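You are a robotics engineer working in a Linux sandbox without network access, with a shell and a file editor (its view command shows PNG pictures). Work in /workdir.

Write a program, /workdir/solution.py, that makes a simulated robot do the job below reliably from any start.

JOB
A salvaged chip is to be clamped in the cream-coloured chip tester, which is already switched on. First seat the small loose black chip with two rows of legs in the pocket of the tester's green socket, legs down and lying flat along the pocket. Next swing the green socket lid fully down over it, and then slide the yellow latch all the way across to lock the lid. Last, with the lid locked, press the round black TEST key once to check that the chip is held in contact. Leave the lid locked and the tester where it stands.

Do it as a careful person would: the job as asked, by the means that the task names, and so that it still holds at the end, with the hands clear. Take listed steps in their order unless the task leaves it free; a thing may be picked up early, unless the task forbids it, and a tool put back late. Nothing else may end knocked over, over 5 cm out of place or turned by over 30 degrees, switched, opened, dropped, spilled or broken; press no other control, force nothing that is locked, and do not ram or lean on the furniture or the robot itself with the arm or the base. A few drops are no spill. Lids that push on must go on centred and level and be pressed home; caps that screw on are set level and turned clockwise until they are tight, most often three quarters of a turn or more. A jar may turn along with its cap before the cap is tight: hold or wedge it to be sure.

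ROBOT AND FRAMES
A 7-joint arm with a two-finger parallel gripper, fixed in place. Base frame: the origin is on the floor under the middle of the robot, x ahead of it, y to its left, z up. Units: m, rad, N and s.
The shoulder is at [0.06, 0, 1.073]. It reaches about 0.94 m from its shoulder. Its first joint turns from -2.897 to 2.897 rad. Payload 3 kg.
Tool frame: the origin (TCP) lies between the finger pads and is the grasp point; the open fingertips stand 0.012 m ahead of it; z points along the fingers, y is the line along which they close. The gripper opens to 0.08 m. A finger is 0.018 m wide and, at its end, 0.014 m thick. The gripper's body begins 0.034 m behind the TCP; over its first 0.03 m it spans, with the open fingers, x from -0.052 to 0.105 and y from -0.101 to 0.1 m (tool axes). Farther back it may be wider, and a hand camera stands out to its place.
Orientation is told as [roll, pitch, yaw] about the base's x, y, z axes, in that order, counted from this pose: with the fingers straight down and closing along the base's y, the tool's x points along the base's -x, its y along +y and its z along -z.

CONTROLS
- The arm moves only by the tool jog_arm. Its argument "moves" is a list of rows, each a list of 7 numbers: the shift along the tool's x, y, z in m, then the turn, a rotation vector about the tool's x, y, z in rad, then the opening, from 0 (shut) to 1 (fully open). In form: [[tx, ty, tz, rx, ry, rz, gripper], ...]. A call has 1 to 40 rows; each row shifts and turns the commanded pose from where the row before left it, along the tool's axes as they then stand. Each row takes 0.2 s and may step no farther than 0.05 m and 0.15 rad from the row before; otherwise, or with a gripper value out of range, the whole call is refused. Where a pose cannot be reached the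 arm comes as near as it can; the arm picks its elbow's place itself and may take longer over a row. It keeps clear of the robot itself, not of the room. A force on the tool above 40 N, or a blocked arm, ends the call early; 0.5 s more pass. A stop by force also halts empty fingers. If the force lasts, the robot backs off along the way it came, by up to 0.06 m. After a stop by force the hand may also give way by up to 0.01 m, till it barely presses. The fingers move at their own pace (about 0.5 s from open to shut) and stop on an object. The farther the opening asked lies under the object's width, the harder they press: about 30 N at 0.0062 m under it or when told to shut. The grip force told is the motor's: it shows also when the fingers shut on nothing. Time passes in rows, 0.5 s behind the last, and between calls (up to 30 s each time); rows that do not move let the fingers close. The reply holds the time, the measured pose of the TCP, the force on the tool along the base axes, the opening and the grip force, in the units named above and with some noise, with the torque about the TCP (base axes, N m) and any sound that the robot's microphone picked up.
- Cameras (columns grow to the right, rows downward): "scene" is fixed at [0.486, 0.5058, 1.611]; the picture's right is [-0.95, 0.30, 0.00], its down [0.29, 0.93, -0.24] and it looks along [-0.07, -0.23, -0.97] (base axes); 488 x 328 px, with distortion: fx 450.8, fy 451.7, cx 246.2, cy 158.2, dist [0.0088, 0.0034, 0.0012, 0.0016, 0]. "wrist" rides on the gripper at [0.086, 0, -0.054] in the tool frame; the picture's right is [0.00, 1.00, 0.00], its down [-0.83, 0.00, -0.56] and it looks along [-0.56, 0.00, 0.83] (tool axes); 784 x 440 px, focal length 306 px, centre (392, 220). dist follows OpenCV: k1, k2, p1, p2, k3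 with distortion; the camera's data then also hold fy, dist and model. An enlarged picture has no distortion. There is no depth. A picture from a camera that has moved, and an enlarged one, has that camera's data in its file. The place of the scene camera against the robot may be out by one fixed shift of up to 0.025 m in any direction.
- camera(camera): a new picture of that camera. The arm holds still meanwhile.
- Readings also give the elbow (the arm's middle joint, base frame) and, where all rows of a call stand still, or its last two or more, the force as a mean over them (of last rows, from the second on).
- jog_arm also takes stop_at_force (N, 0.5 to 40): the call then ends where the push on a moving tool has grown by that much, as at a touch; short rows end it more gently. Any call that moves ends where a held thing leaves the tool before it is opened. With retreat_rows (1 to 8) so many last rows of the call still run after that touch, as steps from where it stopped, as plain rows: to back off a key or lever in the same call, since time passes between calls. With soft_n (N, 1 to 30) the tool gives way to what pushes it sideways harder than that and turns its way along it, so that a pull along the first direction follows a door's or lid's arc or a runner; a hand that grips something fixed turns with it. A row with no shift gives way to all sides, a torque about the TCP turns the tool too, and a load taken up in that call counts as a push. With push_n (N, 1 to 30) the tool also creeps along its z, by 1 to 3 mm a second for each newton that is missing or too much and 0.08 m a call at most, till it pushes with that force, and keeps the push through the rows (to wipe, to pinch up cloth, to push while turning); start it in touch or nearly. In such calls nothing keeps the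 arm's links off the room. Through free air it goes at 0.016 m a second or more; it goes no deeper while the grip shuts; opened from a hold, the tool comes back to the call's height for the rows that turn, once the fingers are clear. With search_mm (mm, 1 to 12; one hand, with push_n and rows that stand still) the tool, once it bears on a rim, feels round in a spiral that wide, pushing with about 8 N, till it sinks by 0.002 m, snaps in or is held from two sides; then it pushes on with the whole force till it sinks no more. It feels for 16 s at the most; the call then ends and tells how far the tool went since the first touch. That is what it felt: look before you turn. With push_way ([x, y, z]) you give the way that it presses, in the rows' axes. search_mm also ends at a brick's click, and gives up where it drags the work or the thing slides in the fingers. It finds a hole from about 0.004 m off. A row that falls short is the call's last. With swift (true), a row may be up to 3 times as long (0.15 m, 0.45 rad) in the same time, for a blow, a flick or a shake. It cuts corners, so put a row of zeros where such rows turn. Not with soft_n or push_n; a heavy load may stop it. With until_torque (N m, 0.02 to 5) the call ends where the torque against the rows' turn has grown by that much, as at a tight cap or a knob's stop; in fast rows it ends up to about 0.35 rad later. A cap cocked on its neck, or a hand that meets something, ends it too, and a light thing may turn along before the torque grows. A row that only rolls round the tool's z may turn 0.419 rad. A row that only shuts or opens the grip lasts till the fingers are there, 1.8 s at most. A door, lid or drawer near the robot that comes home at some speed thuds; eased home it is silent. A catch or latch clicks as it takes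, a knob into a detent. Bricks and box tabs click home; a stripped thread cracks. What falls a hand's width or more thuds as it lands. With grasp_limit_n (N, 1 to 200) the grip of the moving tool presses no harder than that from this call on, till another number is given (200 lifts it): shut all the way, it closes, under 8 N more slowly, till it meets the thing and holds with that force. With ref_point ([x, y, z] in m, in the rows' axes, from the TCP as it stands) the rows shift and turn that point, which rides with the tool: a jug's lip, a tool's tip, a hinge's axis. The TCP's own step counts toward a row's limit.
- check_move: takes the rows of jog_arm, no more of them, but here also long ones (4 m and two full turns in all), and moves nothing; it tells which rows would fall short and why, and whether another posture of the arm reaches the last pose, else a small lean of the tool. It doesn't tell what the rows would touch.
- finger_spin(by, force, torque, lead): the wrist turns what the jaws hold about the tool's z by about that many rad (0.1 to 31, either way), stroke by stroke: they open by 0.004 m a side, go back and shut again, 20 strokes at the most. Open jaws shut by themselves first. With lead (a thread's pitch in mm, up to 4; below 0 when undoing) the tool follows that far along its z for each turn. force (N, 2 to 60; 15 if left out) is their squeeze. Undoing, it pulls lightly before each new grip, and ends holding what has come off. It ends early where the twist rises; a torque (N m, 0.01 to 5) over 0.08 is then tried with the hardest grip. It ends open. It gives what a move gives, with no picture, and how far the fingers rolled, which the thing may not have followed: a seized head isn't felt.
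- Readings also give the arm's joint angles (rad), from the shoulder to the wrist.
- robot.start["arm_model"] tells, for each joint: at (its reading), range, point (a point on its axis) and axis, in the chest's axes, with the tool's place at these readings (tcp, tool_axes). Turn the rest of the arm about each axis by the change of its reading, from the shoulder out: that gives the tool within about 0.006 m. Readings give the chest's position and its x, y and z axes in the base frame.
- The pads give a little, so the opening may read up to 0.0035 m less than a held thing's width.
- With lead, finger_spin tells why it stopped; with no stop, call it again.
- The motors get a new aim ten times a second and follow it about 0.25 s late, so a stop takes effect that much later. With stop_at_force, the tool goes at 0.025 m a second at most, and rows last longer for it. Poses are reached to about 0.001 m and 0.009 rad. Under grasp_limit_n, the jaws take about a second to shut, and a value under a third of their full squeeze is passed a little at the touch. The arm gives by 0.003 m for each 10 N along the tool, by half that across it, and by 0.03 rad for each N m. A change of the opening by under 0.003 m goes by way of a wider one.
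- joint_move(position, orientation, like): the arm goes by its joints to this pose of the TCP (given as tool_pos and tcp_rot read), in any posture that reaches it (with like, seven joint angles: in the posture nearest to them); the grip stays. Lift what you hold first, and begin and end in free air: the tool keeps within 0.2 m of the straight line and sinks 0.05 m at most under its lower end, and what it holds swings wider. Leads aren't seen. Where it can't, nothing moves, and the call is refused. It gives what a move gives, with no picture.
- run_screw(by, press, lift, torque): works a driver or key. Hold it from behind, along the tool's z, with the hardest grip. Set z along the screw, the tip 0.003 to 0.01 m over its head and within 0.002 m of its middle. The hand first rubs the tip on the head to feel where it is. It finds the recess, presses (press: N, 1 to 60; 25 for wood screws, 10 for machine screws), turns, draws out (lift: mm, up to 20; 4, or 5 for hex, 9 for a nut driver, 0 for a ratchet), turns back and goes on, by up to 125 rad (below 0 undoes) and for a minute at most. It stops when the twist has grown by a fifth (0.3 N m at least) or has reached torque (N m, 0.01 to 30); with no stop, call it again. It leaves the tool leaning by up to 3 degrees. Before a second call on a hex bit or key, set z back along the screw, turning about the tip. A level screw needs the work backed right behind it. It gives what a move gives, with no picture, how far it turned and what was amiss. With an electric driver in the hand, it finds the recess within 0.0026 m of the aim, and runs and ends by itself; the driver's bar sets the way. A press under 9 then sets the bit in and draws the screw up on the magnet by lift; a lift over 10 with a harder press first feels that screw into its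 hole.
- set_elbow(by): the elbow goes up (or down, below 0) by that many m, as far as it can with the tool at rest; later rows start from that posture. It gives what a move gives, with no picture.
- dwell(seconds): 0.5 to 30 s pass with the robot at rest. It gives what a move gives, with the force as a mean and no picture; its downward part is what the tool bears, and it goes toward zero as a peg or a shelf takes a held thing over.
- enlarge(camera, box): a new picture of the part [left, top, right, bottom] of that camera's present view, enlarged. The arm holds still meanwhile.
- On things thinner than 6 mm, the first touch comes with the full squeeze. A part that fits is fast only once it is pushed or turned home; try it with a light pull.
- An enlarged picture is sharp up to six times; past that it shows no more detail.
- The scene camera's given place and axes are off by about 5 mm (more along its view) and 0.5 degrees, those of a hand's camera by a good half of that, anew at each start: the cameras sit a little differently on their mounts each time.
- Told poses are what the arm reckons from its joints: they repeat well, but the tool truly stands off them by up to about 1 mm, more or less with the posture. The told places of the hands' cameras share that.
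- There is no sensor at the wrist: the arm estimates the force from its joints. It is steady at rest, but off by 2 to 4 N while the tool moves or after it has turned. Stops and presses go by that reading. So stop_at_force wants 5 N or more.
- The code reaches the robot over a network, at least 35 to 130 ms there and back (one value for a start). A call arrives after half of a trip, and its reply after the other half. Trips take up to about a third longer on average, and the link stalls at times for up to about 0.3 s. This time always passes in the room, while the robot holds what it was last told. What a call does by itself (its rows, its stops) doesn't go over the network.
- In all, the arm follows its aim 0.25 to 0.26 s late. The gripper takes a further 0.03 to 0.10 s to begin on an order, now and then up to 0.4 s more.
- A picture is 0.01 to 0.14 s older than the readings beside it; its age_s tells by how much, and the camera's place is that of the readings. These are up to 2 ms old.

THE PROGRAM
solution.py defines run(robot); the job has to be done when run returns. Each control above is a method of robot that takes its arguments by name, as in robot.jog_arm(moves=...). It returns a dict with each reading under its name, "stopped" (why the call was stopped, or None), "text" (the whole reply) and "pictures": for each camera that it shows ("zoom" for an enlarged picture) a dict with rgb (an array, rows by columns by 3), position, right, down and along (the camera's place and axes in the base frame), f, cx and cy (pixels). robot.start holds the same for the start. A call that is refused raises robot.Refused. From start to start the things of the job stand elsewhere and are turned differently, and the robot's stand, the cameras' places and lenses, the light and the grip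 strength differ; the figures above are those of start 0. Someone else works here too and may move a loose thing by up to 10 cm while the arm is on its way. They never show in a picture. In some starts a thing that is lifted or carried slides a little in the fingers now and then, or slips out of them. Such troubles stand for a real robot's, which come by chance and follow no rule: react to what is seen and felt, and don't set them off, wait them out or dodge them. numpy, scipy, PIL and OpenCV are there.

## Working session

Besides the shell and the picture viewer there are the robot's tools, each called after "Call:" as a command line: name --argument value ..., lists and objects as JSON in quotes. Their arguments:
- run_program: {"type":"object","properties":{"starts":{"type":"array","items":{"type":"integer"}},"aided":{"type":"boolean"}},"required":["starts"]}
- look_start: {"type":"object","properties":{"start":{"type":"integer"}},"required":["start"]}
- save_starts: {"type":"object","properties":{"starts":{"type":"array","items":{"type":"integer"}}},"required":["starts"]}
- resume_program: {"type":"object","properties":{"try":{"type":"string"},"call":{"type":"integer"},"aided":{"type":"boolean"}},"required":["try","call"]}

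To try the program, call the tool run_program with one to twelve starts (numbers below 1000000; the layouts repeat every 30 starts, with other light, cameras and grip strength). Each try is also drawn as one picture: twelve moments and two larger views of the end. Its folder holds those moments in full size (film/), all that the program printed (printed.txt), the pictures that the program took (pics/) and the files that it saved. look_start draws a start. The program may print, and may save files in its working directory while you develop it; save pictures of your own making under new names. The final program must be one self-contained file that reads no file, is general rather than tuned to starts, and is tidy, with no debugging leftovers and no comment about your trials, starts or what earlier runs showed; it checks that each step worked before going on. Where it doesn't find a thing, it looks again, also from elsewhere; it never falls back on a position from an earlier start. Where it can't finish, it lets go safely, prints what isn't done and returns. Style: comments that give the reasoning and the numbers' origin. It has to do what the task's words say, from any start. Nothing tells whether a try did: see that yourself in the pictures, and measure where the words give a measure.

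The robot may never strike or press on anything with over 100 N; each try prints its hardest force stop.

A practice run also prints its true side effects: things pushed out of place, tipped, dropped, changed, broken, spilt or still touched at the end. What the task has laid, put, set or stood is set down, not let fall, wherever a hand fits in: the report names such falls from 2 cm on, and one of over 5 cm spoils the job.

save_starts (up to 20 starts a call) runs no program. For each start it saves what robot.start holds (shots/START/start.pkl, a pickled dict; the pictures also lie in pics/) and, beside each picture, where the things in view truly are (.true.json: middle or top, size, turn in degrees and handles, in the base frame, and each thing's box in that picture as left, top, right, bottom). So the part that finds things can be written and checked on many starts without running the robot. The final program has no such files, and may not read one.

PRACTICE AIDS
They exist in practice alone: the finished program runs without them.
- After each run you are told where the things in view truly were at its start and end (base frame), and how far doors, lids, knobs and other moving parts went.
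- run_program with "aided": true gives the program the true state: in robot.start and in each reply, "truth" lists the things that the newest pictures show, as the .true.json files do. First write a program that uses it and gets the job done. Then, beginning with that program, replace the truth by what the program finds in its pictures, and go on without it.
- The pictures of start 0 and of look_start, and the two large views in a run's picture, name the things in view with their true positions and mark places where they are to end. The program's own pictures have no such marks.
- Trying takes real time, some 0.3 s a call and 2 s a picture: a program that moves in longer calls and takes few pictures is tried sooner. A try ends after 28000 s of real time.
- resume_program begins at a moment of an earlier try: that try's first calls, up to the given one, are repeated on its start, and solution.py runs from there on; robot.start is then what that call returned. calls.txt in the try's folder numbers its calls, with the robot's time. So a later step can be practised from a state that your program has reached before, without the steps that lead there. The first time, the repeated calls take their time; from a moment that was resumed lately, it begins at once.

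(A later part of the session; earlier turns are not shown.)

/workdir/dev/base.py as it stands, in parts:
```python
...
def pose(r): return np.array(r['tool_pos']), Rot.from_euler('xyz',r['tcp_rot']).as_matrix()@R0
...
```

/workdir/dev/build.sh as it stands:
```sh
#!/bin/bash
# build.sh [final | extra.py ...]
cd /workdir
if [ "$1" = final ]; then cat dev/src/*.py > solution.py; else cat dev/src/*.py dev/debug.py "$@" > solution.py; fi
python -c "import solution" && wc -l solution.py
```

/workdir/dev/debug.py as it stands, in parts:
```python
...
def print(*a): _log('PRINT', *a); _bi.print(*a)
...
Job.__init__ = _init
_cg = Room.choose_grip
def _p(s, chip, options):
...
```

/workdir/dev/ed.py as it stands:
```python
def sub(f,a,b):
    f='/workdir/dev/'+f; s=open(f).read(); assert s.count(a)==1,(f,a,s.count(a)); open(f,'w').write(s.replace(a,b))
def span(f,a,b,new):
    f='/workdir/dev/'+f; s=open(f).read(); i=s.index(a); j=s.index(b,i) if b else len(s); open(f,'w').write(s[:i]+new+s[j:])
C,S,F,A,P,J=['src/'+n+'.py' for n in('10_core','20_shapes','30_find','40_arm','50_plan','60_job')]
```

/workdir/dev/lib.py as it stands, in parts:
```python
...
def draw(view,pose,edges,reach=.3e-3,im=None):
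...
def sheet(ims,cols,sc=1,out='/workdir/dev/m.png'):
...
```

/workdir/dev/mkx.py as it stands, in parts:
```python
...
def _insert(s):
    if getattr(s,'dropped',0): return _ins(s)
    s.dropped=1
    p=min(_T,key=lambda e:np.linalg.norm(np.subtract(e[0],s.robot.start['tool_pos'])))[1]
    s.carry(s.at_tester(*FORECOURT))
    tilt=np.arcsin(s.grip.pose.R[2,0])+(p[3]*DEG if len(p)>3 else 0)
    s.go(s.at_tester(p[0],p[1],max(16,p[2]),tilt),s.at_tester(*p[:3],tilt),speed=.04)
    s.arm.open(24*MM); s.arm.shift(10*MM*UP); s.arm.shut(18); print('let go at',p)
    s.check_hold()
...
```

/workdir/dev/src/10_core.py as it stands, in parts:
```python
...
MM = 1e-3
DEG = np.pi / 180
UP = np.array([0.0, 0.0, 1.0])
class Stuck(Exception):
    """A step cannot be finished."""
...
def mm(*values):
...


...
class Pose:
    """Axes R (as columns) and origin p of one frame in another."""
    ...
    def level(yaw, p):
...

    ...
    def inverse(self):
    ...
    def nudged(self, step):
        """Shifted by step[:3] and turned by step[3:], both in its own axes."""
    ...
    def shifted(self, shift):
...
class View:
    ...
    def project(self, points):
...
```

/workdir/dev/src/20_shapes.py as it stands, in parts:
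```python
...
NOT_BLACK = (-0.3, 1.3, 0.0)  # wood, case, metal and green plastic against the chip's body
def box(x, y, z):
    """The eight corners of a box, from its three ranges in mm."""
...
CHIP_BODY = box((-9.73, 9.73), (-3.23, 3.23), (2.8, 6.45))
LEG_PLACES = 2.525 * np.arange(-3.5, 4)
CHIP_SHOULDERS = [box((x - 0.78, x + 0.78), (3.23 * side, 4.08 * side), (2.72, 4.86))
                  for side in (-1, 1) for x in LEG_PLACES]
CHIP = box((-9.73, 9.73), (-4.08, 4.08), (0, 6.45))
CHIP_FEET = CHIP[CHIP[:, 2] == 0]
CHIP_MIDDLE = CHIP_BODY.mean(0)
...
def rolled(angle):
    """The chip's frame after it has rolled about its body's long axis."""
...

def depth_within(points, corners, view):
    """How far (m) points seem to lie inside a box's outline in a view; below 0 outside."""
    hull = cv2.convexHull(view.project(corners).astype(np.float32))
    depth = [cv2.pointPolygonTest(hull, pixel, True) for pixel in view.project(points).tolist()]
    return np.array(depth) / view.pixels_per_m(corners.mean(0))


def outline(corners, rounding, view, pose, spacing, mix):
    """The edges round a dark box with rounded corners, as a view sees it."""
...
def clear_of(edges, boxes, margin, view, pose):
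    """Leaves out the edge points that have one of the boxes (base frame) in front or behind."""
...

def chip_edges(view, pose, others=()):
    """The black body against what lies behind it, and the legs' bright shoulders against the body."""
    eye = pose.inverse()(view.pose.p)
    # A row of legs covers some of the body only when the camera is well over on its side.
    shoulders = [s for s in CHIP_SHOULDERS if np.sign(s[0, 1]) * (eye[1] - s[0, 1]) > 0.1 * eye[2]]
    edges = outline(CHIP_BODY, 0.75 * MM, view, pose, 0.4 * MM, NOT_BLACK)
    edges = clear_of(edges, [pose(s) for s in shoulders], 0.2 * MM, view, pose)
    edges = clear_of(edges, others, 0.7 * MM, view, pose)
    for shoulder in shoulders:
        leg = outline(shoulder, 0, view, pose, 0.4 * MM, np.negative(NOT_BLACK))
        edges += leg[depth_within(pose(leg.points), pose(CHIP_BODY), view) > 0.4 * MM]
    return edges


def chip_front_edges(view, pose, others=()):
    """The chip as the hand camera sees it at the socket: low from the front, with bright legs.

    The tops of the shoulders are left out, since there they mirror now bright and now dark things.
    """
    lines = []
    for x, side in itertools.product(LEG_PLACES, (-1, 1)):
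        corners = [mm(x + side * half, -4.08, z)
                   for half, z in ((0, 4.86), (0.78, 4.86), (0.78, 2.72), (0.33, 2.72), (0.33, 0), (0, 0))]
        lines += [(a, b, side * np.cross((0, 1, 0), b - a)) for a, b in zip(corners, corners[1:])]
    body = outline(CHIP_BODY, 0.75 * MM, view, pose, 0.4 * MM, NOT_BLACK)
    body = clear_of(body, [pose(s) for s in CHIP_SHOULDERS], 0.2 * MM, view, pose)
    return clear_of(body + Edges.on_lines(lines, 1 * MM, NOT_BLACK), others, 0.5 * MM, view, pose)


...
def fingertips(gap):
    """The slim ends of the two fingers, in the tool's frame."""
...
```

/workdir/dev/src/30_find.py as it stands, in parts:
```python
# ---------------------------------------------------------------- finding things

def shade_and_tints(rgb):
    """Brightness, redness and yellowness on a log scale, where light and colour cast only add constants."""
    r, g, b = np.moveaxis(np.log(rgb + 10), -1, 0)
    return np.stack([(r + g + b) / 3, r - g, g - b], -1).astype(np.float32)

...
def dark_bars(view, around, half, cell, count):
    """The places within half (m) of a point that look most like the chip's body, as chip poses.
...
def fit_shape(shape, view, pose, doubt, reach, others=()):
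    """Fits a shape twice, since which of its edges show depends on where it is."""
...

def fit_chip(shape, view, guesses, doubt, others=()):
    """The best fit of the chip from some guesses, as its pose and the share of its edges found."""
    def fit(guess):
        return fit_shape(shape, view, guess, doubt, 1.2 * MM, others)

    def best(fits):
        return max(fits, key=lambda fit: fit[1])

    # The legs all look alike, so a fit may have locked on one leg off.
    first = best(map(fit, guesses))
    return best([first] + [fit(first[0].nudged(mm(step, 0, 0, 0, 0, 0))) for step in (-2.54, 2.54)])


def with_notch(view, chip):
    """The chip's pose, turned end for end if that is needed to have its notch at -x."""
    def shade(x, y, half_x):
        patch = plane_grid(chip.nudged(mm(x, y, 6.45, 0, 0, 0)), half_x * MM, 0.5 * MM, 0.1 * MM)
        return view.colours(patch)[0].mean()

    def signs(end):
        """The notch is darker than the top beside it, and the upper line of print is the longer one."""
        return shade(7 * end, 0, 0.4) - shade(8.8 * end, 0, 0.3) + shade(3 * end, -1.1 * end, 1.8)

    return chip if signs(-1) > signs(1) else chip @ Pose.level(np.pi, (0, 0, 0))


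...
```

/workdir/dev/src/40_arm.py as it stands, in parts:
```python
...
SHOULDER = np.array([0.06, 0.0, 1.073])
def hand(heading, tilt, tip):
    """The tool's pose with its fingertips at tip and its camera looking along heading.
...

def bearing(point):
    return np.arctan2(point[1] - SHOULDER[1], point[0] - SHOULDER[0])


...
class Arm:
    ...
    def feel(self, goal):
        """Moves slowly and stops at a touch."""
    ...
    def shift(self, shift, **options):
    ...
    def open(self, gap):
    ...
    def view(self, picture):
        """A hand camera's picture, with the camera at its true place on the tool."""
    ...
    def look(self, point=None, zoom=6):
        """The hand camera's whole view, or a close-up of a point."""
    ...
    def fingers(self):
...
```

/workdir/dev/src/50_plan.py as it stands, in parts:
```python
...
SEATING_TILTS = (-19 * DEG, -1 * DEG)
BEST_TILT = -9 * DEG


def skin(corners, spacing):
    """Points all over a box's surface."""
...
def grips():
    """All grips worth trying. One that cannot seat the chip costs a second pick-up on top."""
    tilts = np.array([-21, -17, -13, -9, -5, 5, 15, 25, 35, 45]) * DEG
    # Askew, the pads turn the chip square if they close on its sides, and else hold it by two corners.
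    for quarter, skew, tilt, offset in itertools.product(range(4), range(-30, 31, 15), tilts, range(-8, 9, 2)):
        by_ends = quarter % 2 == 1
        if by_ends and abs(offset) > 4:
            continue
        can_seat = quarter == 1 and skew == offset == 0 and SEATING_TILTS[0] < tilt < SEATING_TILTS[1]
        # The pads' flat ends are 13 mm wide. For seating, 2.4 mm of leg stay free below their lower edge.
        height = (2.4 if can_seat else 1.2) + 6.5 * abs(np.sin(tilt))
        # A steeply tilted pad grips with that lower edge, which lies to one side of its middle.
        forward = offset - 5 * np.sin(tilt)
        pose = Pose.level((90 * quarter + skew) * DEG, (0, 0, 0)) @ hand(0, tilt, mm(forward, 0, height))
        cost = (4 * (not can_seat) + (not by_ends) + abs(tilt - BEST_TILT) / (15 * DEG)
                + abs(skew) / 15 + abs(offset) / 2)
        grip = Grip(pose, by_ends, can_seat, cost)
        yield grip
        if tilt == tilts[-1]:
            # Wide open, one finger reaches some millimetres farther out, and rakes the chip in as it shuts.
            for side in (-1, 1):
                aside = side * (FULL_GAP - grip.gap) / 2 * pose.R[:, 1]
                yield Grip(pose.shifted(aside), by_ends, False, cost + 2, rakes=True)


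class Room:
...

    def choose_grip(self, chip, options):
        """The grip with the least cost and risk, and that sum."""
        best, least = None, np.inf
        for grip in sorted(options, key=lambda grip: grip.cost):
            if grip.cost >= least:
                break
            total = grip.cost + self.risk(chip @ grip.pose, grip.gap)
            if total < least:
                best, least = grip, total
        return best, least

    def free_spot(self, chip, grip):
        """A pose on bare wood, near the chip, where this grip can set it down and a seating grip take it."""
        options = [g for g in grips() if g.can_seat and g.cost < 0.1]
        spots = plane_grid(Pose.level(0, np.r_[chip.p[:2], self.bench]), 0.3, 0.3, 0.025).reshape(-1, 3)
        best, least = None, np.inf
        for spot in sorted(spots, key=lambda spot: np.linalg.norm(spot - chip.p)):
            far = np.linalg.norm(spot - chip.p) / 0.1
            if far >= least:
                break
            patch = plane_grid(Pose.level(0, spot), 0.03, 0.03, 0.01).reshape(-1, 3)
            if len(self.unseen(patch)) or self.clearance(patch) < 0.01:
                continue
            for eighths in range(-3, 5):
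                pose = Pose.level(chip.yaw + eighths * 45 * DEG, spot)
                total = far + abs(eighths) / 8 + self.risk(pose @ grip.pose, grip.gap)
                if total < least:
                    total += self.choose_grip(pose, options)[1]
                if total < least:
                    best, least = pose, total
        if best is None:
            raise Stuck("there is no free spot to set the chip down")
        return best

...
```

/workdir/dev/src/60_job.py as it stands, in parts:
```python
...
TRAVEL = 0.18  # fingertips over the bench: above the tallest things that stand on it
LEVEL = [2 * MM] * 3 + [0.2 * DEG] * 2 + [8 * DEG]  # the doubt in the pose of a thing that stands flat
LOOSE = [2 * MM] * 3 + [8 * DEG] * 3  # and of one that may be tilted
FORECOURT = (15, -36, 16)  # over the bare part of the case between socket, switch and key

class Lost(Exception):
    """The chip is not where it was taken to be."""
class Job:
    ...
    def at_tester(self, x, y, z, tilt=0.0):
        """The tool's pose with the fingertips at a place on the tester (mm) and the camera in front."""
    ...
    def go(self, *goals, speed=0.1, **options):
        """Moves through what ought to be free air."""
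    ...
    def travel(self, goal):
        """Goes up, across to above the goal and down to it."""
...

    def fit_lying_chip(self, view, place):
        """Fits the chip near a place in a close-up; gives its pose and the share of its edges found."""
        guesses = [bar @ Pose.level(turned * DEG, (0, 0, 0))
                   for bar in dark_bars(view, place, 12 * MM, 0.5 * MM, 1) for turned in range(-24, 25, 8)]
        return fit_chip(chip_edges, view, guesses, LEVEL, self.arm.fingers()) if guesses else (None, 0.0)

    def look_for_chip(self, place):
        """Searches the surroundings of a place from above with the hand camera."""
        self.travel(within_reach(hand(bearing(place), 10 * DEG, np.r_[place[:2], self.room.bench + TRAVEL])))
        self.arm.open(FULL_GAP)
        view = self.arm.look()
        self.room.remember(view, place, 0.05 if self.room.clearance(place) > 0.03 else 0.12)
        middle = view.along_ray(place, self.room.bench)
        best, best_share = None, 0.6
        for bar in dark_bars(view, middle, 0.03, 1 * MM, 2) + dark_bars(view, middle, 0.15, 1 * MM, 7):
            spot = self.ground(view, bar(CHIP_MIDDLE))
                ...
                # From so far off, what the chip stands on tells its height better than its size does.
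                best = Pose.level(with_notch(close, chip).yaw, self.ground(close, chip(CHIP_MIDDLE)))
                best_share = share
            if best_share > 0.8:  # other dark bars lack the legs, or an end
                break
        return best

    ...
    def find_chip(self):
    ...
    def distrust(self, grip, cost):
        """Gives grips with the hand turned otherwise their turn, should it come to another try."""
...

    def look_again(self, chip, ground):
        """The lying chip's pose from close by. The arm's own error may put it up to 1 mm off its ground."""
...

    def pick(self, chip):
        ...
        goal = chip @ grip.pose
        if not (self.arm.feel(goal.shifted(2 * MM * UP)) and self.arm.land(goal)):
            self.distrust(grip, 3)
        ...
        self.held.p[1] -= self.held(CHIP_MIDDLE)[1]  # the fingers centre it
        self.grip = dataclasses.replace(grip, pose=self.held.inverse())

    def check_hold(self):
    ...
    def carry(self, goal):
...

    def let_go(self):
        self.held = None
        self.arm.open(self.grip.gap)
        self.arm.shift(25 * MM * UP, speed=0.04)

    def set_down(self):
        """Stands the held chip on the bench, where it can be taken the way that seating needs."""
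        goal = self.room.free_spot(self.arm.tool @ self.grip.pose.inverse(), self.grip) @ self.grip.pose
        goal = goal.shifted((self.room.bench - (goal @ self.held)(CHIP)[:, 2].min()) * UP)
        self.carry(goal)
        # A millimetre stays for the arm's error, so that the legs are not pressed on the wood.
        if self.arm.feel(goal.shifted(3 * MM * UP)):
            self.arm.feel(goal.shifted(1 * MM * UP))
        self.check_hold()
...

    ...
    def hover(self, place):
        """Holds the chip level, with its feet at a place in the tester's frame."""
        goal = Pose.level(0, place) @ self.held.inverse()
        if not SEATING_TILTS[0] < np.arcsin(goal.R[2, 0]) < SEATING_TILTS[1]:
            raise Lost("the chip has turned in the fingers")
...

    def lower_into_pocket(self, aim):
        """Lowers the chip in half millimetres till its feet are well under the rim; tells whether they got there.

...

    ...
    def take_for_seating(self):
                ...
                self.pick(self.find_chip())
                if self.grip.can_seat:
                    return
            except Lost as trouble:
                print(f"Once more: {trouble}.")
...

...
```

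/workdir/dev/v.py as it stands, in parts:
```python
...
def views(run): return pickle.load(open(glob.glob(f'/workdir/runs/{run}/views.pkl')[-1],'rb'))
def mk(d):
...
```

View /workdir/dev/m.png

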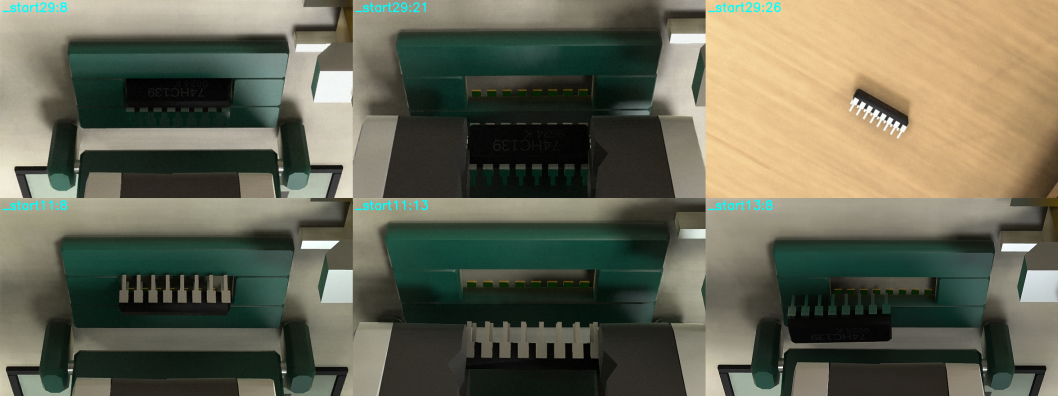

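```bash
cd /workdir && cp -r dev/src dev/src_r020
grep -h "look_for_chip \[" runs/020_start13/log.txt | tail -1; grep -n "look_for_chip \[\|look_again\|PRINT" runs/020_start29/log.txt | sed -n '10,24p' | cut -c1-100; cat > dev/t12.py <<'EOF'
__name__='x';exec(open('/workdir/dev/v.py').read())
Vs=views('020_start29')
P=np.array([.527,.275,.74]);n=0
for i,d in enumerate(Vs):
    if i<25 or not d.get('fits'): continue
    if np.linalg.norm(d['fits'][-1][1][:2]-P[:2])>.012: continue
    v=mk(d);o=[]
    bars=dark_bars(v,P,12*MM,.5*MM,1)
    for roll in (0,90,-90,118,-118,180):
        g=[b@Pose.level(t*DEG,(0,0,0))@rolled(roll*DEG) for b in bars for t in (-8,0,8)]
        p,s=fit_chip(chip_edges,v,g,LEVEL,v.fingers);o.append(f'{roll}:{s:.2f} y{p.yaw/DEG:.0f} z{p(CHIP_MIDDLE)[2]*1e3-740:.1f}')
    print(i,' | '.join(o));n+=1
    if n>9:break
EOF
python dev/t12.py
```

```text
= look_for_chip [8.26 4.47 3.   0.   0.   2.51]
147:PRINT Once more: the chip does not sit right in the fingers.
744:= look_for_chip [297.67 177.37 -34.     0.     0.    87.54]
755:PRINT Once more: the chip no longer lies where it did.
790:= look_for_chip [358.44 212.9  -34.     0.     0.    80.4 ]
801:PRINT Once more: the chip no longer lies where it did.
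1078:= look_for_chip [-38.94  42.09   0.     0.     0.    89.95]
1089:PRINT Once more: the chip no longer lies where it did.
1121:= look_for_chip [-32.83  43.61   0.     0.     0.   -90.05]
1132:PRINT Once more: the chip no longer lies where it did.
1723:PRINT Stopped: the chip was not found. Not done: seat the chip, shut the lid, lock the latch, c
26 0:0.44 y90 z4.6 | 90:0.20 y90 z4.9 | -90:0.73 y98 z7.1 | 118:0.34 y97 z5.5 | -118:0.20 y90 z4.5 | 180:0.45 y90 z4.6
27 0:0.44 y90 z4.5 | 90:0.20 y90 z4.7 | -90:0.73 y98 z6.9 | 118:0.31 y98 z5.9 | -118:0.21 y90 z4.7 | 180:0.45 y90 z4.5
55 0:0.45 y90 z4.5 | 90:0.25 y90 z4.0 | -90:0.56 y98 z8.8 | 118:0.42 y97 z5.4 | -118:0.42 y91 z2.4 | 180:0.28 y98 z5.2
83 0:0.45 y90 z4.3 | 90:0.26 y90 z4.1 | -90:0.81 y90 z4.2 | 118:0.68 y90 z5.2 | -118:0.43 y91 z2.5 | 180:0.40 y90 z5.4
121 0:0.23 y90 z4.8 | 90:0.46 y90 z3.0 | -90:0.83 y90 z3.5 | 118:0.58 y90 z5.8 | -118:0.26 y91 z6.0 | 180:0.33 y90 z3.7
172 0:0.44 y90 z4.8 | 90:0.22 y90 z4.1 | -90:0.63 y98 z6.2 | 118:0.41 y95 z4.4 | -118:0.31 y89 z4.8 | 180:0.37 y90 z4.7
224 0:0.47 y90 z4.4 | 90:0.44 y90 z5.0 | -90:0.83 y90 z4.9 | 118:0.73 y90 z5.6 | -118:0.50 y90 z5.5 | 180:0.45 y90 z5.1
231 0:0.34 y90 z5.7 | 90:0.23 y90 z4.0 | -90:0.81 y90 z4.3 | 118:0.67 y90 z5.2 | -118:0.43 y91 z2.1 | 180:0.39 y90 z5.5
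260 0:0.39 y90 z5.3 | 90:0.52 y90 z4.2 | -90:0.64 y90 z4.3 | 118:0.51 y90 z4.0 | -118:0.44 y89 z3.4 | 180:0.32 y90 z3.4
317 0:0.45 y90 z4.5 | 90:0.26 y90 z4.1 | -90:0.80 y90 z4.4 | 118:0.67 y90 z5.4 | -118:0.43 y91 z1.9 | 180:0.40 y90 z5.4
```

```bash
cd /workdir && cat > /tmp/e.py <<'EOF'
exec(open('/workdir/dev/ed.py').read())
sub(S,"""CHIP = box((-9.73""","""CHIP_PINS = [box((x - 0.33, x + 0.33), (3.7 * side, 4.08 * side), (0, 2.72)) for side in (-1, 1) for x in LEG_PLACES]
CHIP = box((-9.73""")
span(S,"def chip_edges","def chip_front_edges",'''def chip_edges(view, pose, others=()):
    """The black body against what lies behind it, and the bright legs against the body."""
    eye = pose.inverse()(view.pose.p)
    # A row of legs covers some of the body only when the camera is well over on its side,
    # and their thin ends do so only when the chip is seen from below.
    legs = [leg for leg in CHIP_SHOULDERS + (CHIP_PINS if eye[2] < 0 else [])
            if np.sign(leg[0, 1]) * (eye[1] - leg[0, 1]) > 0.1 * eye[2]]
    edges = outline(CHIP_BODY, 0.75 * MM, view, pose, 0.4 * MM, NOT_BLACK)
    edges = clear_of(edges, map(pose, legs), 0.2 * MM, view, pose)
    edges = clear_of(edges, others, 0.7 * MM, view, pose)
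    for leg in legs:
        rim = outline(leg, 0, view, pose, 0.4 * MM, np.negative(NOT_BLACK))
        edges += rim[depth_within(pose(rim.points), pose(CHIP_BODY), view) > 0.4 * MM]
    return edges


''')
EOF
python /tmp/e.py; time python dev/t12.py
```

```text
26 0:0.44 y90 z4.6 | 90:0.19 y90 z4.3 | -90:0.73 y98 z7.1 | 118:0.26 y97 z5.1 | -118:0.26 y97 z5.3 | 180:0.45 y90 z4.6
27 0:0.44 y90 z4.5 | 90:0.19 y90 z4.1 | -90:0.73 y98 z6.9 | 118:0.24 y98 z5.9 | -118:0.18 y88 z4.9 | 180:0.45 y90 z4.5
55 0:0.45 y90 z4.5 | 90:0.21 y90 z4.8 | -90:0.56 y98 z8.8 | 118:0.39 y96 z6.1 | -118:0.36 y91 z0.9 | 180:0.32 y90 z2.6
83 0:0.45 y90 z4.3 | 90:0.20 y90 z4.3 | -90:0.81 y90 z4.2 | 118:0.45 y90 z5.8 | -118:0.38 y91 z3.7 | 180:0.33 y90 z3.1
121 0:0.23 y90 z4.8 | 90:0.31 y90 z3.8 | -90:0.83 y90 z3.5 | 118:0.45 y90 z5.9 | -118:0.28 y91 z5.8 | 180:0.27 y90 z2.6
172 0:0.44 y90 z4.8 | 90:0.20 y90 z4.4 | -90:0.63 y98 z6.2 | 118:0.37 y84 z4.0 | -118:0.29 y89 z5.8 | 180:0.23 y90 z4.9
224 0:0.47 y90 z4.4 | 90:0.44 y90 z5.0 | -90:0.94 y90 z5.1 | 118:0.62 y90 z5.6 | -118:0.49 y90 z4.9 | 180:0.45 y90 z5.1
231 0:0.34 y90 z5.7 | 90:0.20 y90 z4.4 | -90:0.81 y90 z4.3 | 118:0.44 y90 z5.7 | -118:0.36 y91 z3.5 | 180:0.33 y90 z4.0
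260 0:0.39 y90 z5.3 | 90:0.37 y90 z4.3 | -90:0.64 y90 z4.3 | 118:0.40 y90 z6.9 | -118:0.40 y86 z3.8 | 180:0.26 y90 z3.6
317 0:0.45 y90 z4.5 | 90:0.19 y90 z4.6 | -90:0.80 y90 z4.4 | 118:0.46 y96 z6.5 | -118:0.37 y91 z3.4 | 180:0.32 y90 z5.0
real	0m14.340s
user	0m14.369s
sys	0m0.152s
```

```bash
cd /workdir && cat > dev/t13.py <<'EOF'
__name__='x';exec(open('/workdir/dev/v.py').read())
Vs=views('020_start29')
P=np.array([.527,.275,.74]);ims=[]
for i in (26,55,83,260):
    v=mk(Vs[i]);bars=dark_bars(v,P,12*MM,.5*MM,1)
    g=[b@Pose.level(t*DEG,mm(0,y,0))@rolled(roll*DEG) for b in bars for t in (-8,0,8) for roll in (90,-90) for y in (-1.2,0,1.2)]
    p,s=fit_chip(chip_edges,v,g,LEVEL,v.fingers);print(i,s,p.yaw/DEG,p(CHIP_MIDDLE),bars[0].inverse()(p(CHIP_MIDDLE)))
    im=np.ascontiguousarray(v.rgb[...,::-1]).astype(np.uint8);draw(v,p,chip_edges(v,p,v.fingers),im=im);c=v.project(p.p).astype(int)
    ims.append(cv2.getRectSubPix(im,(200,160),tuple(map(float,c))))
sheet(ims,4,1.4)
EOF
python dev/t13.py
```

```text
26 1.0 90.00995307988092 [0.53 0.27 0.75] [ 0.   -0.    0.01]
55 0.806060606060606 90.0155703655065 [0.53 0.27 0.74] [-0. -0.  0.]
83 0.806060606060606 89.99862902432977 [0.53 0.27 0.74] [-0. -0.  0.]
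260 0.6424242424242425 90.39752814467707 [0.53 0.27 0.74] [-0. -0.  0.]
```

View /workdir/dev/m.png

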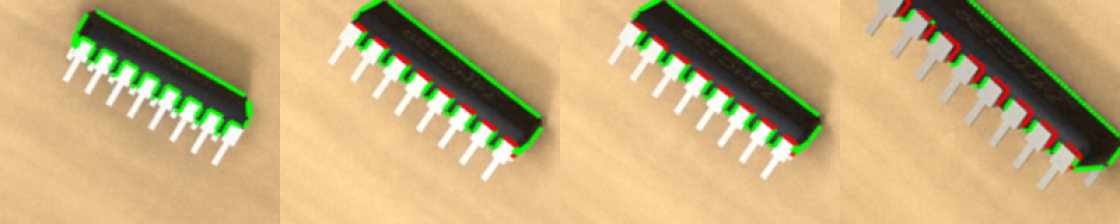

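```bash
cd /workdir && cat > /tmp/e.py <<'EOF'
exec(open('/workdir/dev/ed.py').read())
sub(S,"def depth_within(",'''def footing(chip, low=-np.inf, high=np.inf):
    """The pose that the chip would have if it stood upright where it lies, between two heights."""
    return Pose.level(chip.yaw, np.r_[chip(CHIP_MIDDLE)[:2], np.clip(chip(CHIP)[:, 2].min(), low, high)])


def depth_within(''')
span(F,"def fit_chip(","def with_notch",'''def best_fit(fits):
    return max(fits, key=lambda fit: fit[1])


def fit_chip(shape, view, guesses, doubt, others=()):
    """The best fit of the chip from some guesses, as its pose and the share of its edges found."""
    def fit(guess):
        return fit_shape(shape, view, guess, doubt, 1.2 * MM, others)

    # The legs all look alike, so a fit may have locked on one leg off.
    first = best_fit(map(fit, guesses))
    return best_fit([first] + [fit(first[0].nudged(mm(step, 0, 0, 0, 0, 0))) for step in (-2.54, 2.54)])


def fit_loose_chip(view, guesses, others):
    """Fits the chip standing on its legs, or failing that, leaning, on its side or on its back."""
    upright = fit_chip(chip_edges, view, guesses, LEVEL, others)
    if not 0.2 < upright[1] < 0.8:
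        return upright
    tipped = [guesses[0].nudged(mm(0, aside, 0, 0, 0, 0)) @ rolled(roll * DEG)
              for aside in (0, -1.2, 1.2) for roll in (-118, -90, -45, -22, 22, 45, 90, 118, 180)]
    chip, share = fit_chip(chip_edges, view, tipped, LOOSE, others)
    return (chip, share) if share > upright[1] + 0.1 else upright  # more freedom always fits a little better


''')
sub(F,"# ---------------------------------------------------------------- finding things\n","""# ---------------------------------------------------------------- finding things

LEVEL = [2 * MM] * 3 + [0.2 * DEG] * 2 + [8 * DEG]  # the doubt in the pose of a thing that stands flat
LOOSE = [2 * MM] * 3 + [8 * DEG] * 3  # and of one that may be tilted

""")
span(J,"LEVEL = [2","FORECOURT =","")
sub(A,"def bearing(point):",'''def level_tilt(held):
    """The hand's tilt at which a thing is level that it holds in this pose."""
    return np.arctan2(held.R[0, 2], -held.R[2, 2])


def bearing(point):''')
sub(P,"BEST_TILT = -9 * DEG\n","""BEST_TILT = -9 * DEG
# On the bench the camera limits the tilt one way, and the gripper's body the other.
TILTS = np.array([-21, -17, -13, -9, -5, 5, 15, 25, 35, 45]) * DEG
""")
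sub(P,"    tilts = np.array([-21, -17, -13, -9, -5, 5, 15, 25, 35, 45]) * DEG\n","")
sub(P,"range(-30, 31, 15), tilts,","range(-30, 31, 15), TILTS,")
sub(P,"tilt == tilts[-1]","tilt == TILTS[-1]")
sub(P,"(2.4 if can_seat else 1.2)","(2.4 if by_ends and abs(tilt) < 20 * DEG else 1.2)")
span(J,"    def fit_lying_chip(","    def look_for_chip",'''    def fit_lying_chip(self, view, place):
        """Fits the chip near a place in a close-up; gives its pose and the share of its edges found."""
        guesses = [bar @ Pose.level(turned * DEG, (0, 0, 0))
                   for bar in dark_bars(view, place, 12 * MM, 0.5 * MM, 1) for turned in (0, -8, 8, -16, 16, -24, 24)]
        return fit_loose_chip(view, guesses, self.arm.fingers()) if guesses else (None, 0.0)

''')
sub(J,"""                best = Pose.level(with_notch(close, chip).yaw, self.ground(close, chip(CHIP_MIDDLE)))
                best_share = share
""","""                middle = self.ground(close, chip(CHIP_MIDDLE)) + CHIP_MIDDLE
                best, best_share = with_notch(close, chip).shifted(middle - chip(CHIP_MIDDLE)), share
""")
span(J,"    def look_again(","        if not (self.arm.feel(goal.shifted",'''    def look_again(self, chip):
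        """The lying chip's pose, measured anew from where the hand now is."""
        view = self.arm.look(chip(CHIP_MIDDLE))
        guesses = [Pose.level(chip.yaw, chip(CHIP_MIDDLE) - CHIP_MIDDLE + mm(x, y, 0))
                   for x, y in ((0, 0), (-1.5, 0), (1.5, 0), (0, -1.5), (0, 1.5))]
        chip, share = fit_loose_chip(view, guesses, self.arm.fingers())
        if share < 0.55:
            self.false_leads.append(guesses[0].p)
            raise Lost("the chip no longer lies where it did")
        return chip

    def choose_grip(self, chip, stand):
        """The best grip for a chip that lies in one pose, and would stand upright in the other."""
        far_out = np.linalg.norm(chip.p - SHOULDER) > 0.92
        options = [grip for grip in self.grips if far_out or not grip.rakes]
        if chip.slant > 30 * DEG:
            # Held by its ends, it can be rolled upright as far as the hand's range of tilts allows.
            beyond = [level_tilt((stand @ grip.pose).inverse() @ chip) - TILTS[[0, -1]].mean() for grip in options]
            options = [dataclasses.replace(grip, cost=grip.cost + abs(tilt) / (5 * DEG))
                       for grip, tilt in zip(options, beyond) if grip.by_ends]
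        grip, _ = self.room.safest_grip(stand, options)
        if grip is None:
            raise Stuck("the hand cannot get at the chip")
        return grip

    def pick(self, chip):
        """Comes down on the chip in stages, looks at each whether it is still there, and grips it."""
        ground = (chip(CHIP_MIDDLE) - CHIP_MIDDLE)[2]
        stand = footing(chip, ground, ground)
        self.grip = grip = self.choose_grip(chip, stand)
        self.distrust(grip, 0.5)
        self.travel((stand @ grip.pose).shifted(0.11 * UP))
        self.arm.open(grip.gap)
        for height in (45 * MM, 9 * MM):
            if not self.arm.feel((stand @ grip.pose).shifted(height * UP)):
                self.distrust(grip, 3)
                raise Lost("the hand did not get down to the chip")
            chip = self.look_again(chip)
            stand = footing(chip, ground - 1 * MM, ground + 1 * MM)  # the arm's poses are off by up to 1 mm
        goal = stand @ grip.pose
''')
sub(J,"""        self.grip = dataclasses.replace(grip, pose=self.held.inverse())
""","")
span(J,"    def let_go(self):","        self.carry(goal)\n",'''    def let_go(self):
        gap = dataclasses.replace(self.grip, pose=self.held.inverse()).gap
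        self.held = None
        self.arm.open(gap)
        self.arm.shift(25 * MM * UP, speed=0.04)

    def set_down(self):
        """Stands the held chip on the bench, as upright as can be, where a seating grip can take it."""
        stance = hand(0, np.clip(level_tilt(self.held), TILTS[0], TILTS[-1]), np.zeros(3))
        stance = footing(stance @ self.held, high=stance(fingertips(0)[0])[:, 2].min()).inverse() @ stance
        grip = dataclasses.replace(self.grip, pose=stance)
        goal = self.room.free_spot(footing(self.arm.tool @ self.held), grip) @ stance
''')
sub(J,"""                if self.grip.can_seat:
                    return
""","""                if self.grip.can_seat and SEATING_TILTS[0] < level_tilt(self.held) < SEATING_TILTS[1]:
                    return
""")
span(J,"        goal = Pose.level(0, place) @ self.held.inverse()\n","    def lower_into",'''        if not SEATING_TILTS[0] < level_tilt(self.held) < SEATING_TILTS[1]:
            raise Lost("the chip has turned in the fingers")
        self.go(self.tester @ Pose.level(0, place) @ self.held.inverse(), speed=0.01)

''')
sub(P,"    def choose_grip(self, chip, options):","    def safest_grip(self, chip, options):")
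sub(P,"self.choose_grip(pose, options)","self.safest_grip(pose, options)")
EOF
python /tmp/e.py; sed -i 's/choose_grip/safest_grip/g' dev/debug.py dev/t10.py; python dev/mkx.py 29:0,2.5,11 11:0,-3,12 13:6,5,14,-8 24:60,-130,-26,60
```

```text
1451 solution.py
```

```bash
cd /workdir && cat > /tmp/e.py <<'EOF'
exec(open('/workdir/dev/ed.py').read())
sub(J,"""        gap = dataclasses.replace(self.grip, pose=self.held.inverse()).gap
        self.held = None
        self.arm.open(gap)
""","""        self.held = None
        self.arm.open(self.arm.gap + 8 * MM)
""")
sub('mkx.py',"    s.carry(s.at_tester(*FORECOURT))\n","""    if len(p)==1:
        global level_tilt
        cg,lt=Job.choose_grip,level_tilt
        for k in range(4):
            level_tilt=lambda h:lt(h@rolled(3.1)); s.set_down(); level_tilt=lt
            c=s.find_chip(); print('slant',c.slant/DEG)
            if c.slant>p[0]*DEG: break
            Job.choose_grip=lambda s,c,st:cg(s,c@rolled(np.pi),st); s.pick(c); Job.choose_grip=cg
        raise Lost('tipped on purpose')
    s.carry(s.at_tester(*FORECOURT))
""")
EOF
python /tmp/e.py; python dev/mkx.py 29:0,2.5,11 11:0,-3,12 13:6,5,14,-8 24:60 21:150
```

```text
1459 solution.py
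```

Call:
run_program --starts '[29,13,24,21]'

```text
start 29: the program ran to its end; ended at 383 s after 283 calls; force stops 0; side effects: none; picture: runs/021_start29/film.png
truly, at the start (base frame, m): logic chip middle [0.543, 0.615, 0.743], turned -58.0 degrees; test socket top [0.545, 0.4, 0.774], turned -90.0 degrees; test socket lid middle [0.567, 0.4, 0.806], turned to 100.0 degrees (shut 0.0, open 100.0); test socket latch middle [0.526, 0.433, 0.785], slid to 0.0 (shut 0.007, open 0.0); test key middle [0.488, 0.365, 0.776], slid to -0.0 (shut 0.0, open 0.002); chip tester switch middle [0.485, 0.425, 0.779], slid to 0.01 (shut 0.0, open 0.01)
truly, at the end (base frame, m): logic chip middle [0.474, 0.269, 0.744], turned -133.0 degrees; test socket top [0.545, 0.4, 0.774], turned -90.0 degrees; test socket lid middle [0.567, 0.4, 0.806], turned to 100.0 degrees (shut 0.0, open 100.0); test socket latch middle [0.526, 0.433, 0.785], slid to 0.0 (shut 0.007, open 0.0); test key middle [0.488, 0.365, 0.776], slid to -0.0 (shut 0.0, open 0.002); chip tester switch middle [0.485, 0.425, 0.779], slid to 0.01 (shut 0.0, open 0.01); chip tester middle [0.54, 0.4, 0.763], turned -90.0 degrees; spare circuit board middle [0.693, 0.695, 0.761], turned -90.0 degrees; supply trimmer middle [0.546, 0.356, 0.777], turned to 120.0 degrees (shut 0.0, open 240.0); green pump nozzle middle [0.679, 0.782, 0.75], turned -3.0 degrees; perfboard middle [0.824, 0.6, 0.741], turned -90.0 degrees; solder dispenser middle [0.611, 0.845, 0.746], turned -90.0 degrees; dusty filter middle [0.878, 0.57, 0.848], turned -90.0 degrees; yellow pocket screwdriver middle [0.647, 0.834, 0.746], turned 2.0 degrees; small blue board middle [0.824, 0.465, 0.742], turned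 -84.0 degrees; green desoldering pump middle [0.684, 0.872, 0.75], turned -3.0 degrees
truly, parts that move: test socket lid turns from 0 (shut) to 100 (open) degrees: 100 at the start, 100 to 100 on the way, 100 at the end; test socket latch slides from 7 (shut) to 0 (open) mm: 0 at the start, 0 to 0 on the way, 0 at the end; test key slides from 0 (shut) to 2 (open) mm: -0 at the start, -0 to -0 on the way, -0 at the end; chip tester switch slides from 0 (shut) to 10 (open) mm: 10 at the start, 10 to 10 on the way, 10 at the end; supply trimmer turns from 0 (shut) to 240 (open) degrees: 120 at the start, 120 to 120 on the way, 120 at the end; hot plate dial turns from 0 (shut) to 180 (open) degrees: 0 at the start, 0 to 0 on the way, 0 at the end; fume fan switch slides from 0 (shut) to 10 (open) mm: 0 at the start, 0 to 0 on the way, 0 at the end; green pump release button slides from 0 (shut) to 2 (open) mm: -0 at the start, -0 to -0 on the way, -0 at the end
Done: find the tester.
let go at [0.0, 2.5, 11.0]
Once more: the chip has slipped out of the fingers.
Once more: the chip no longer lies where it did.
Once more: the chip no longer lies where it did.
Once more: the chip no longer lies where it did.
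Once more: the hand did not get down to the chip.
Stopped: the hand cannot get at the chip. Not done: seat the chip, shut the lid, lock the latch, check the contact with TEST.

start 13: the program ran to its end; ended at 115 s after 84 calls; force stops 0; side effects: none; picture: runs/021_start13/film.png
truly, at the start (base frame, m): logic chip middle [0.659, 0.425, 0.743], turned 125.0 degrees; test socket top [0.545, 0.4, 0.774], turned -90.0 degrees; test socket lid middle [0.567, 0.4, 0.806], turned to 100.0 degrees (shut 0.0, open 100.0); test socket latch middle [0.526, 0.433, 0.785], slid to 0.0 (shut 0.007, open 0.0); test key middle [0.488, 0.365, 0.776], slid to -0.0 (shut 0.0, open 0.002); supply trimmer middle [0.546, 0.356, 0.777], turned to 120.0 degrees (shut 0.0, open 240.0); chip tester switch middle [0.485, 0.425, 0.779], slid to 0.01 (shut 0.0, open 0.01); chip tester middle [0.54, 0.4, 0.763], turned -90.0 degrees
truly, at the end (base frame, m): logic chip middle [0.503, 0.403, 0.777], turned -123.0 degrees; test socket top [0.546, 0.401, 0.774], turned -91.0 degrees; test socket lid middle [0.568, 0.401, 0.806], turned to 100.0 degrees (shut 0.0, open 100.0); test socket latch middle [0.527, 0.434, 0.785], slid to 0.0 (shut 0.007, open 0.0); test key middle [0.488, 0.367, 0.776], slid to -0.0 (shut 0.0, open 0.002); chip tester switch middle [0.486, 0.427, 0.779], slid to 0.01 (shut 0.0, open 0.01); supply trimmer middle [0.546, 0.357, 0.777], turned to 120.0 degrees (shut 0.0, open 240.0); chip tester middle [0.541, 0.401, 0.763], turned -91.0 degrees; hot plate dial middle [0.807, 0.3, 0.771], turned to 0.0 degrees (shut 0.0, open 180.0); small blue board middle [0.824, 0.465, 0.742], turned -84.0 degrees; spare circuit board middle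 [0.69, 0.695, 0.761], turned -90.0 degrees; hot plate middle [0.88, 0.34, 0.781], turned -90.0 degrees; fume fan switch middle [0.855, 0.54, 0.759], slid to 0.0 (shut 0.0, open 0.01); dusty filter middle [0.878, 0.57, 0.848], turned -90.0 degrees; perfboard middle [0.824, 0.6, 0.741], turned -90.0 degrees; black test lead middle [0.695, 0.067, 0.747]
truly, parts that move: test socket lid turns from 0 (shut) to 100 (open) degrees: 100 at the start, 100 to 100 on the way, 100 at the end; test socket latch slides from 7 (shut) to 0 (open) mm: 0 at the start, 0 to 0 on the way, 0 at the end; test key slides from 0 (shut) to 2 (open) mm: -0 at the start, -0 to -0 on the way, -0 at the end; supply trimmer turns from 0 (shut) to 240 (open) degrees: 120 at the start, 120 to 120 on the way, 120 at the end; chip tester switch slides from 0 (shut) to 10 (open) mm: 10 at the start, 10 to 10 on the way, 10 at the end; hot plate dial turns from 0 (shut) to 180 (open) degrees: 0 at the start, 0 to 0 on the way, 0 at the end; fume fan switch slides from 0 (shut) to 10 (open) mm: 0 at the start, 0 to 0 on the way, 0 at the end
Done: find the tester.
let go at [6.0, 5.0, 14.0, -8.0]
Once more: the chip has slipped out of the fingers.
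Stopped: there is no free way for the chip. Not done: seat the chip, shut the lid, lock the latch, check the contact with TEST.

start 24: the program ran to its end; ended at 304 s after 214 calls; force stops 0; side effects: none; picture: runs/021_start24/film.png
truly, at the start (base frame, m): logic chip middle [0.743, 0.347, 0.743], turned 102.0 degrees; test socket top [0.595, 0.3, 0.774], turned -90.0 degrees; test socket lid middle [0.617, 0.3, 0.806], turned to 100.0 degrees (shut 0.0, open 100.0); test socket latch middle [0.576, 0.333, 0.785], slid to 0.0 (shut 0.007, open 0.0); test key middle [0.538, 0.265, 0.776], slid to -0.0 (shut 0.0, open 0.002); supply trimmer middle [0.596, 0.256, 0.777], turned to 120.0 degrees (shut 0.0, open 240.0); chip tester switch middle [0.535, 0.325, 0.779], slid to 0.01 (shut 0.0, open 0.01); chip tester middle [0.59, 0.3, 0.763], turned -90.0 degrees
truly, at the end (base frame, m): logic chip middle [0.595, 0.3, 0.777], turned -90.0 degrees; test socket top [0.595, 0.3, 0.774], turned -90.0 degrees; test socket lid middle [0.617, 0.3, 0.806], turned to 100.0 degrees (shut 0.0, open 100.0); test socket latch middle [0.576, 0.333, 0.785], slid to 0.0 (shut 0.007, open 0.0); test key middle [0.538, 0.265, 0.776], slid to -0.0 (shut 0.0, open 0.002); supply trimmer middle [0.596, 0.256, 0.777], turned to 120.0 degrees (shut 0.0, open 240.0); chip tester switch middle [0.535, 0.325, 0.779], slid to 0.01 (shut 0.0, open 0.01); chip tester middle [0.59, 0.3, 0.763], turned -90.0 degrees; hot plate dial middle [0.856, 0.2, 0.771], turned to 0.0 degrees (shut 0.0, open 180.0); small blue board middle [0.874, 0.365, 0.742], turned -84.0 degrees; spare circuit board middle [0.74, 0.595, 0.761], turned -90.0 degrees; hot plate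 middle [0.93, 0.24, 0.781], turned -90.0 degrees; fume fan switch middle [0.905, 0.44, 0.759], slid to 0.0 (shut 0.0, open 0.01); dusty filter middle [0.928, 0.47, 0.848], turned -90.0 degrees; perfboard middle [0.874, 0.5, 0.741], turned -90.0 degrees; black test lead middle [0.745, -0.032, 0.747]
truly, parts that move: test socket lid turns from 0 (shut) to 100 (open) degrees: 100 at the start, 100 to 100 on the way, 100 at the end; test socket latch slides from 7 (shut) to 0 (open) mm: 0 at the start, 0 to 0 on the way, 0 at the end; test key slides from 0 (shut) to 2 (open) mm: -0 at the start, -0 to -0 on the way, -0 at the end; supply trimmer turns from 0 (shut) to 240 (open) degrees: 120 at the start, 120 to 120 on the way, 120 at the end; chip tester switch slides from 0 (shut) to 10 (open) mm: 10 at the start, 10 to 10 on the way, 10 at the end; hot plate dial turns from 0 (shut) to 180 (open) degrees: 0 at the start, 0 to 0 on the way, 0 at the end; fume fan switch slides from 0 (shut) to 10 (open) mm: 0 at the start, 0 to 0 on the way, 0 at the end; multimeter dial turns from 0 (shut) to 120 (open) degrees: 0 at the start, 0 to 0 on the way, 0 at the end
Done: find the tester.
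Once more: the chip no longer lies where it did.
slant 91.71774321496498
Once more: tipped on purpose.
Done: seat the chip.
Done: shut the lid.
Done: lock the latch.
Done: check the contact with TEST.

start 21: the program ran to its end; ended at 380 s after 258 calls; force stops 0; side effects: none; picture: runs/021_start21/film.png
truly, at the start (base frame, m): logic chip middle [0.741, 0.478, 0.743], turned -23.0 degrees; test socket top [0.545, 0.35, 0.774], turned -90.0 degrees; test socket lid middle [0.567, 0.35, 0.806], turned to 100.0 degrees (shut 0.0, open 100.0); test socket latch middle [0.526, 0.383, 0.785], slid to 0.0 (shut 0.007, open 0.0); test key middle [0.488, 0.315, 0.776], slid to -0.0 (shut 0.0, open 0.002); black test lead middle [0.695, 0.017, 0.747]; red test lead middle [0.694, -0.068, 0.747]; supply trimmer middle [0.546, 0.306, 0.777], turned to 120.0 degrees (shut 0.0, open 240.0); used perfboard middle [0.64, -0.2, 0.741], turned -90.0 degrees; chip tester switch middle [0.485, 0.375, 0.779], slid to 0.01 (shut 0.0, open 0.01)
truly, at the end (base frame, m): logic chip middle [0.545, 0.35, 0.777], turned -90.0 degrees; test socket top [0.545, 0.35, 0.774], turned -90.0 degrees; test socket lid middle [0.567, 0.35, 0.806], turned to 100.0 degrees (shut 0.0, open 100.0); test socket latch middle [0.526, 0.383, 0.785], slid to 0.0 (shut 0.007, open 0.0); test key middle [0.488, 0.315, 0.776], slid to -0.0 (shut 0.0, open 0.002); supply trimmer middle [0.546, 0.306, 0.777], turned to 120.0 degrees (shut 0.0, open 240.0); chip tester switch middle [0.485, 0.375, 0.779], slid to 0.01 (shut 0.0, open 0.01); chip tester middle [0.54, 0.35, 0.763], turned -90.0 degrees; hot plate dial middle [0.807, 0.25, 0.771], turned to 0.0 degrees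 (shut 0.0, open 180.0); small blue board middle [0.824, 0.415, 0.742], turned -84.0 degrees; spare circuit board middle [0.69, 0.645, 0.761], turned -90.0 degrees; hot plate middle [0.88, 0.29, 0.781], turned -90.0 degrees; fume fan switch middle [0.855, 0.49, 0.759], slid to 0.0 (shut 0.0, open 0.01); dusty filter middle [0.878, 0.52, 0.848], turned -90.0 degrees; perfboard middle [0.824, 0.55, 0.741], turned -90.0 degrees; black test lead middle [0.695, 0.017, 0.747]
truly, parts that move: test socket lid turns from 0 (shut) to 100 (open) degrees: 100 at the start, 100 to 100 on the way, 100 at the end; test socket latch slides from 7 (shut) to 0 (open) mm: 0 at the start, 0 to 0 on the way, 0 at the end; test key slides from 0 (shut) to 2 (open) mm: -0 at the start, -0 to -0 on the way, -0 at the end; supply trimmer turns from 0 (shut) to 240 (open) degrees: 120 at the start, 120 to 120 on the way, 120 at the end; chip tester switch slides from 0 (shut) to 10 (open) mm: 10 at the start, 10 to 10 on the way, 10 at the end; hot plate dial turns from 0 (shut) to 180 (open) degrees: 0 at the start, 0 to 0 on the way, 0 at the end; fume fan switch slides from 0 (shut) to 10 (open) mm: 0 at the start, 0 to 0 on the way, 0 at the end
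Done: find the tester.
slant 90.70552581867801
slant 11.510699208245471
slant 2.8194008545702562
slant 11.517460706325156
Once more: tipped on purpose.
Done: seat the chip.
Done: shut the lid.
Done: lock the latch.
Done: check the contact with TEST.
```

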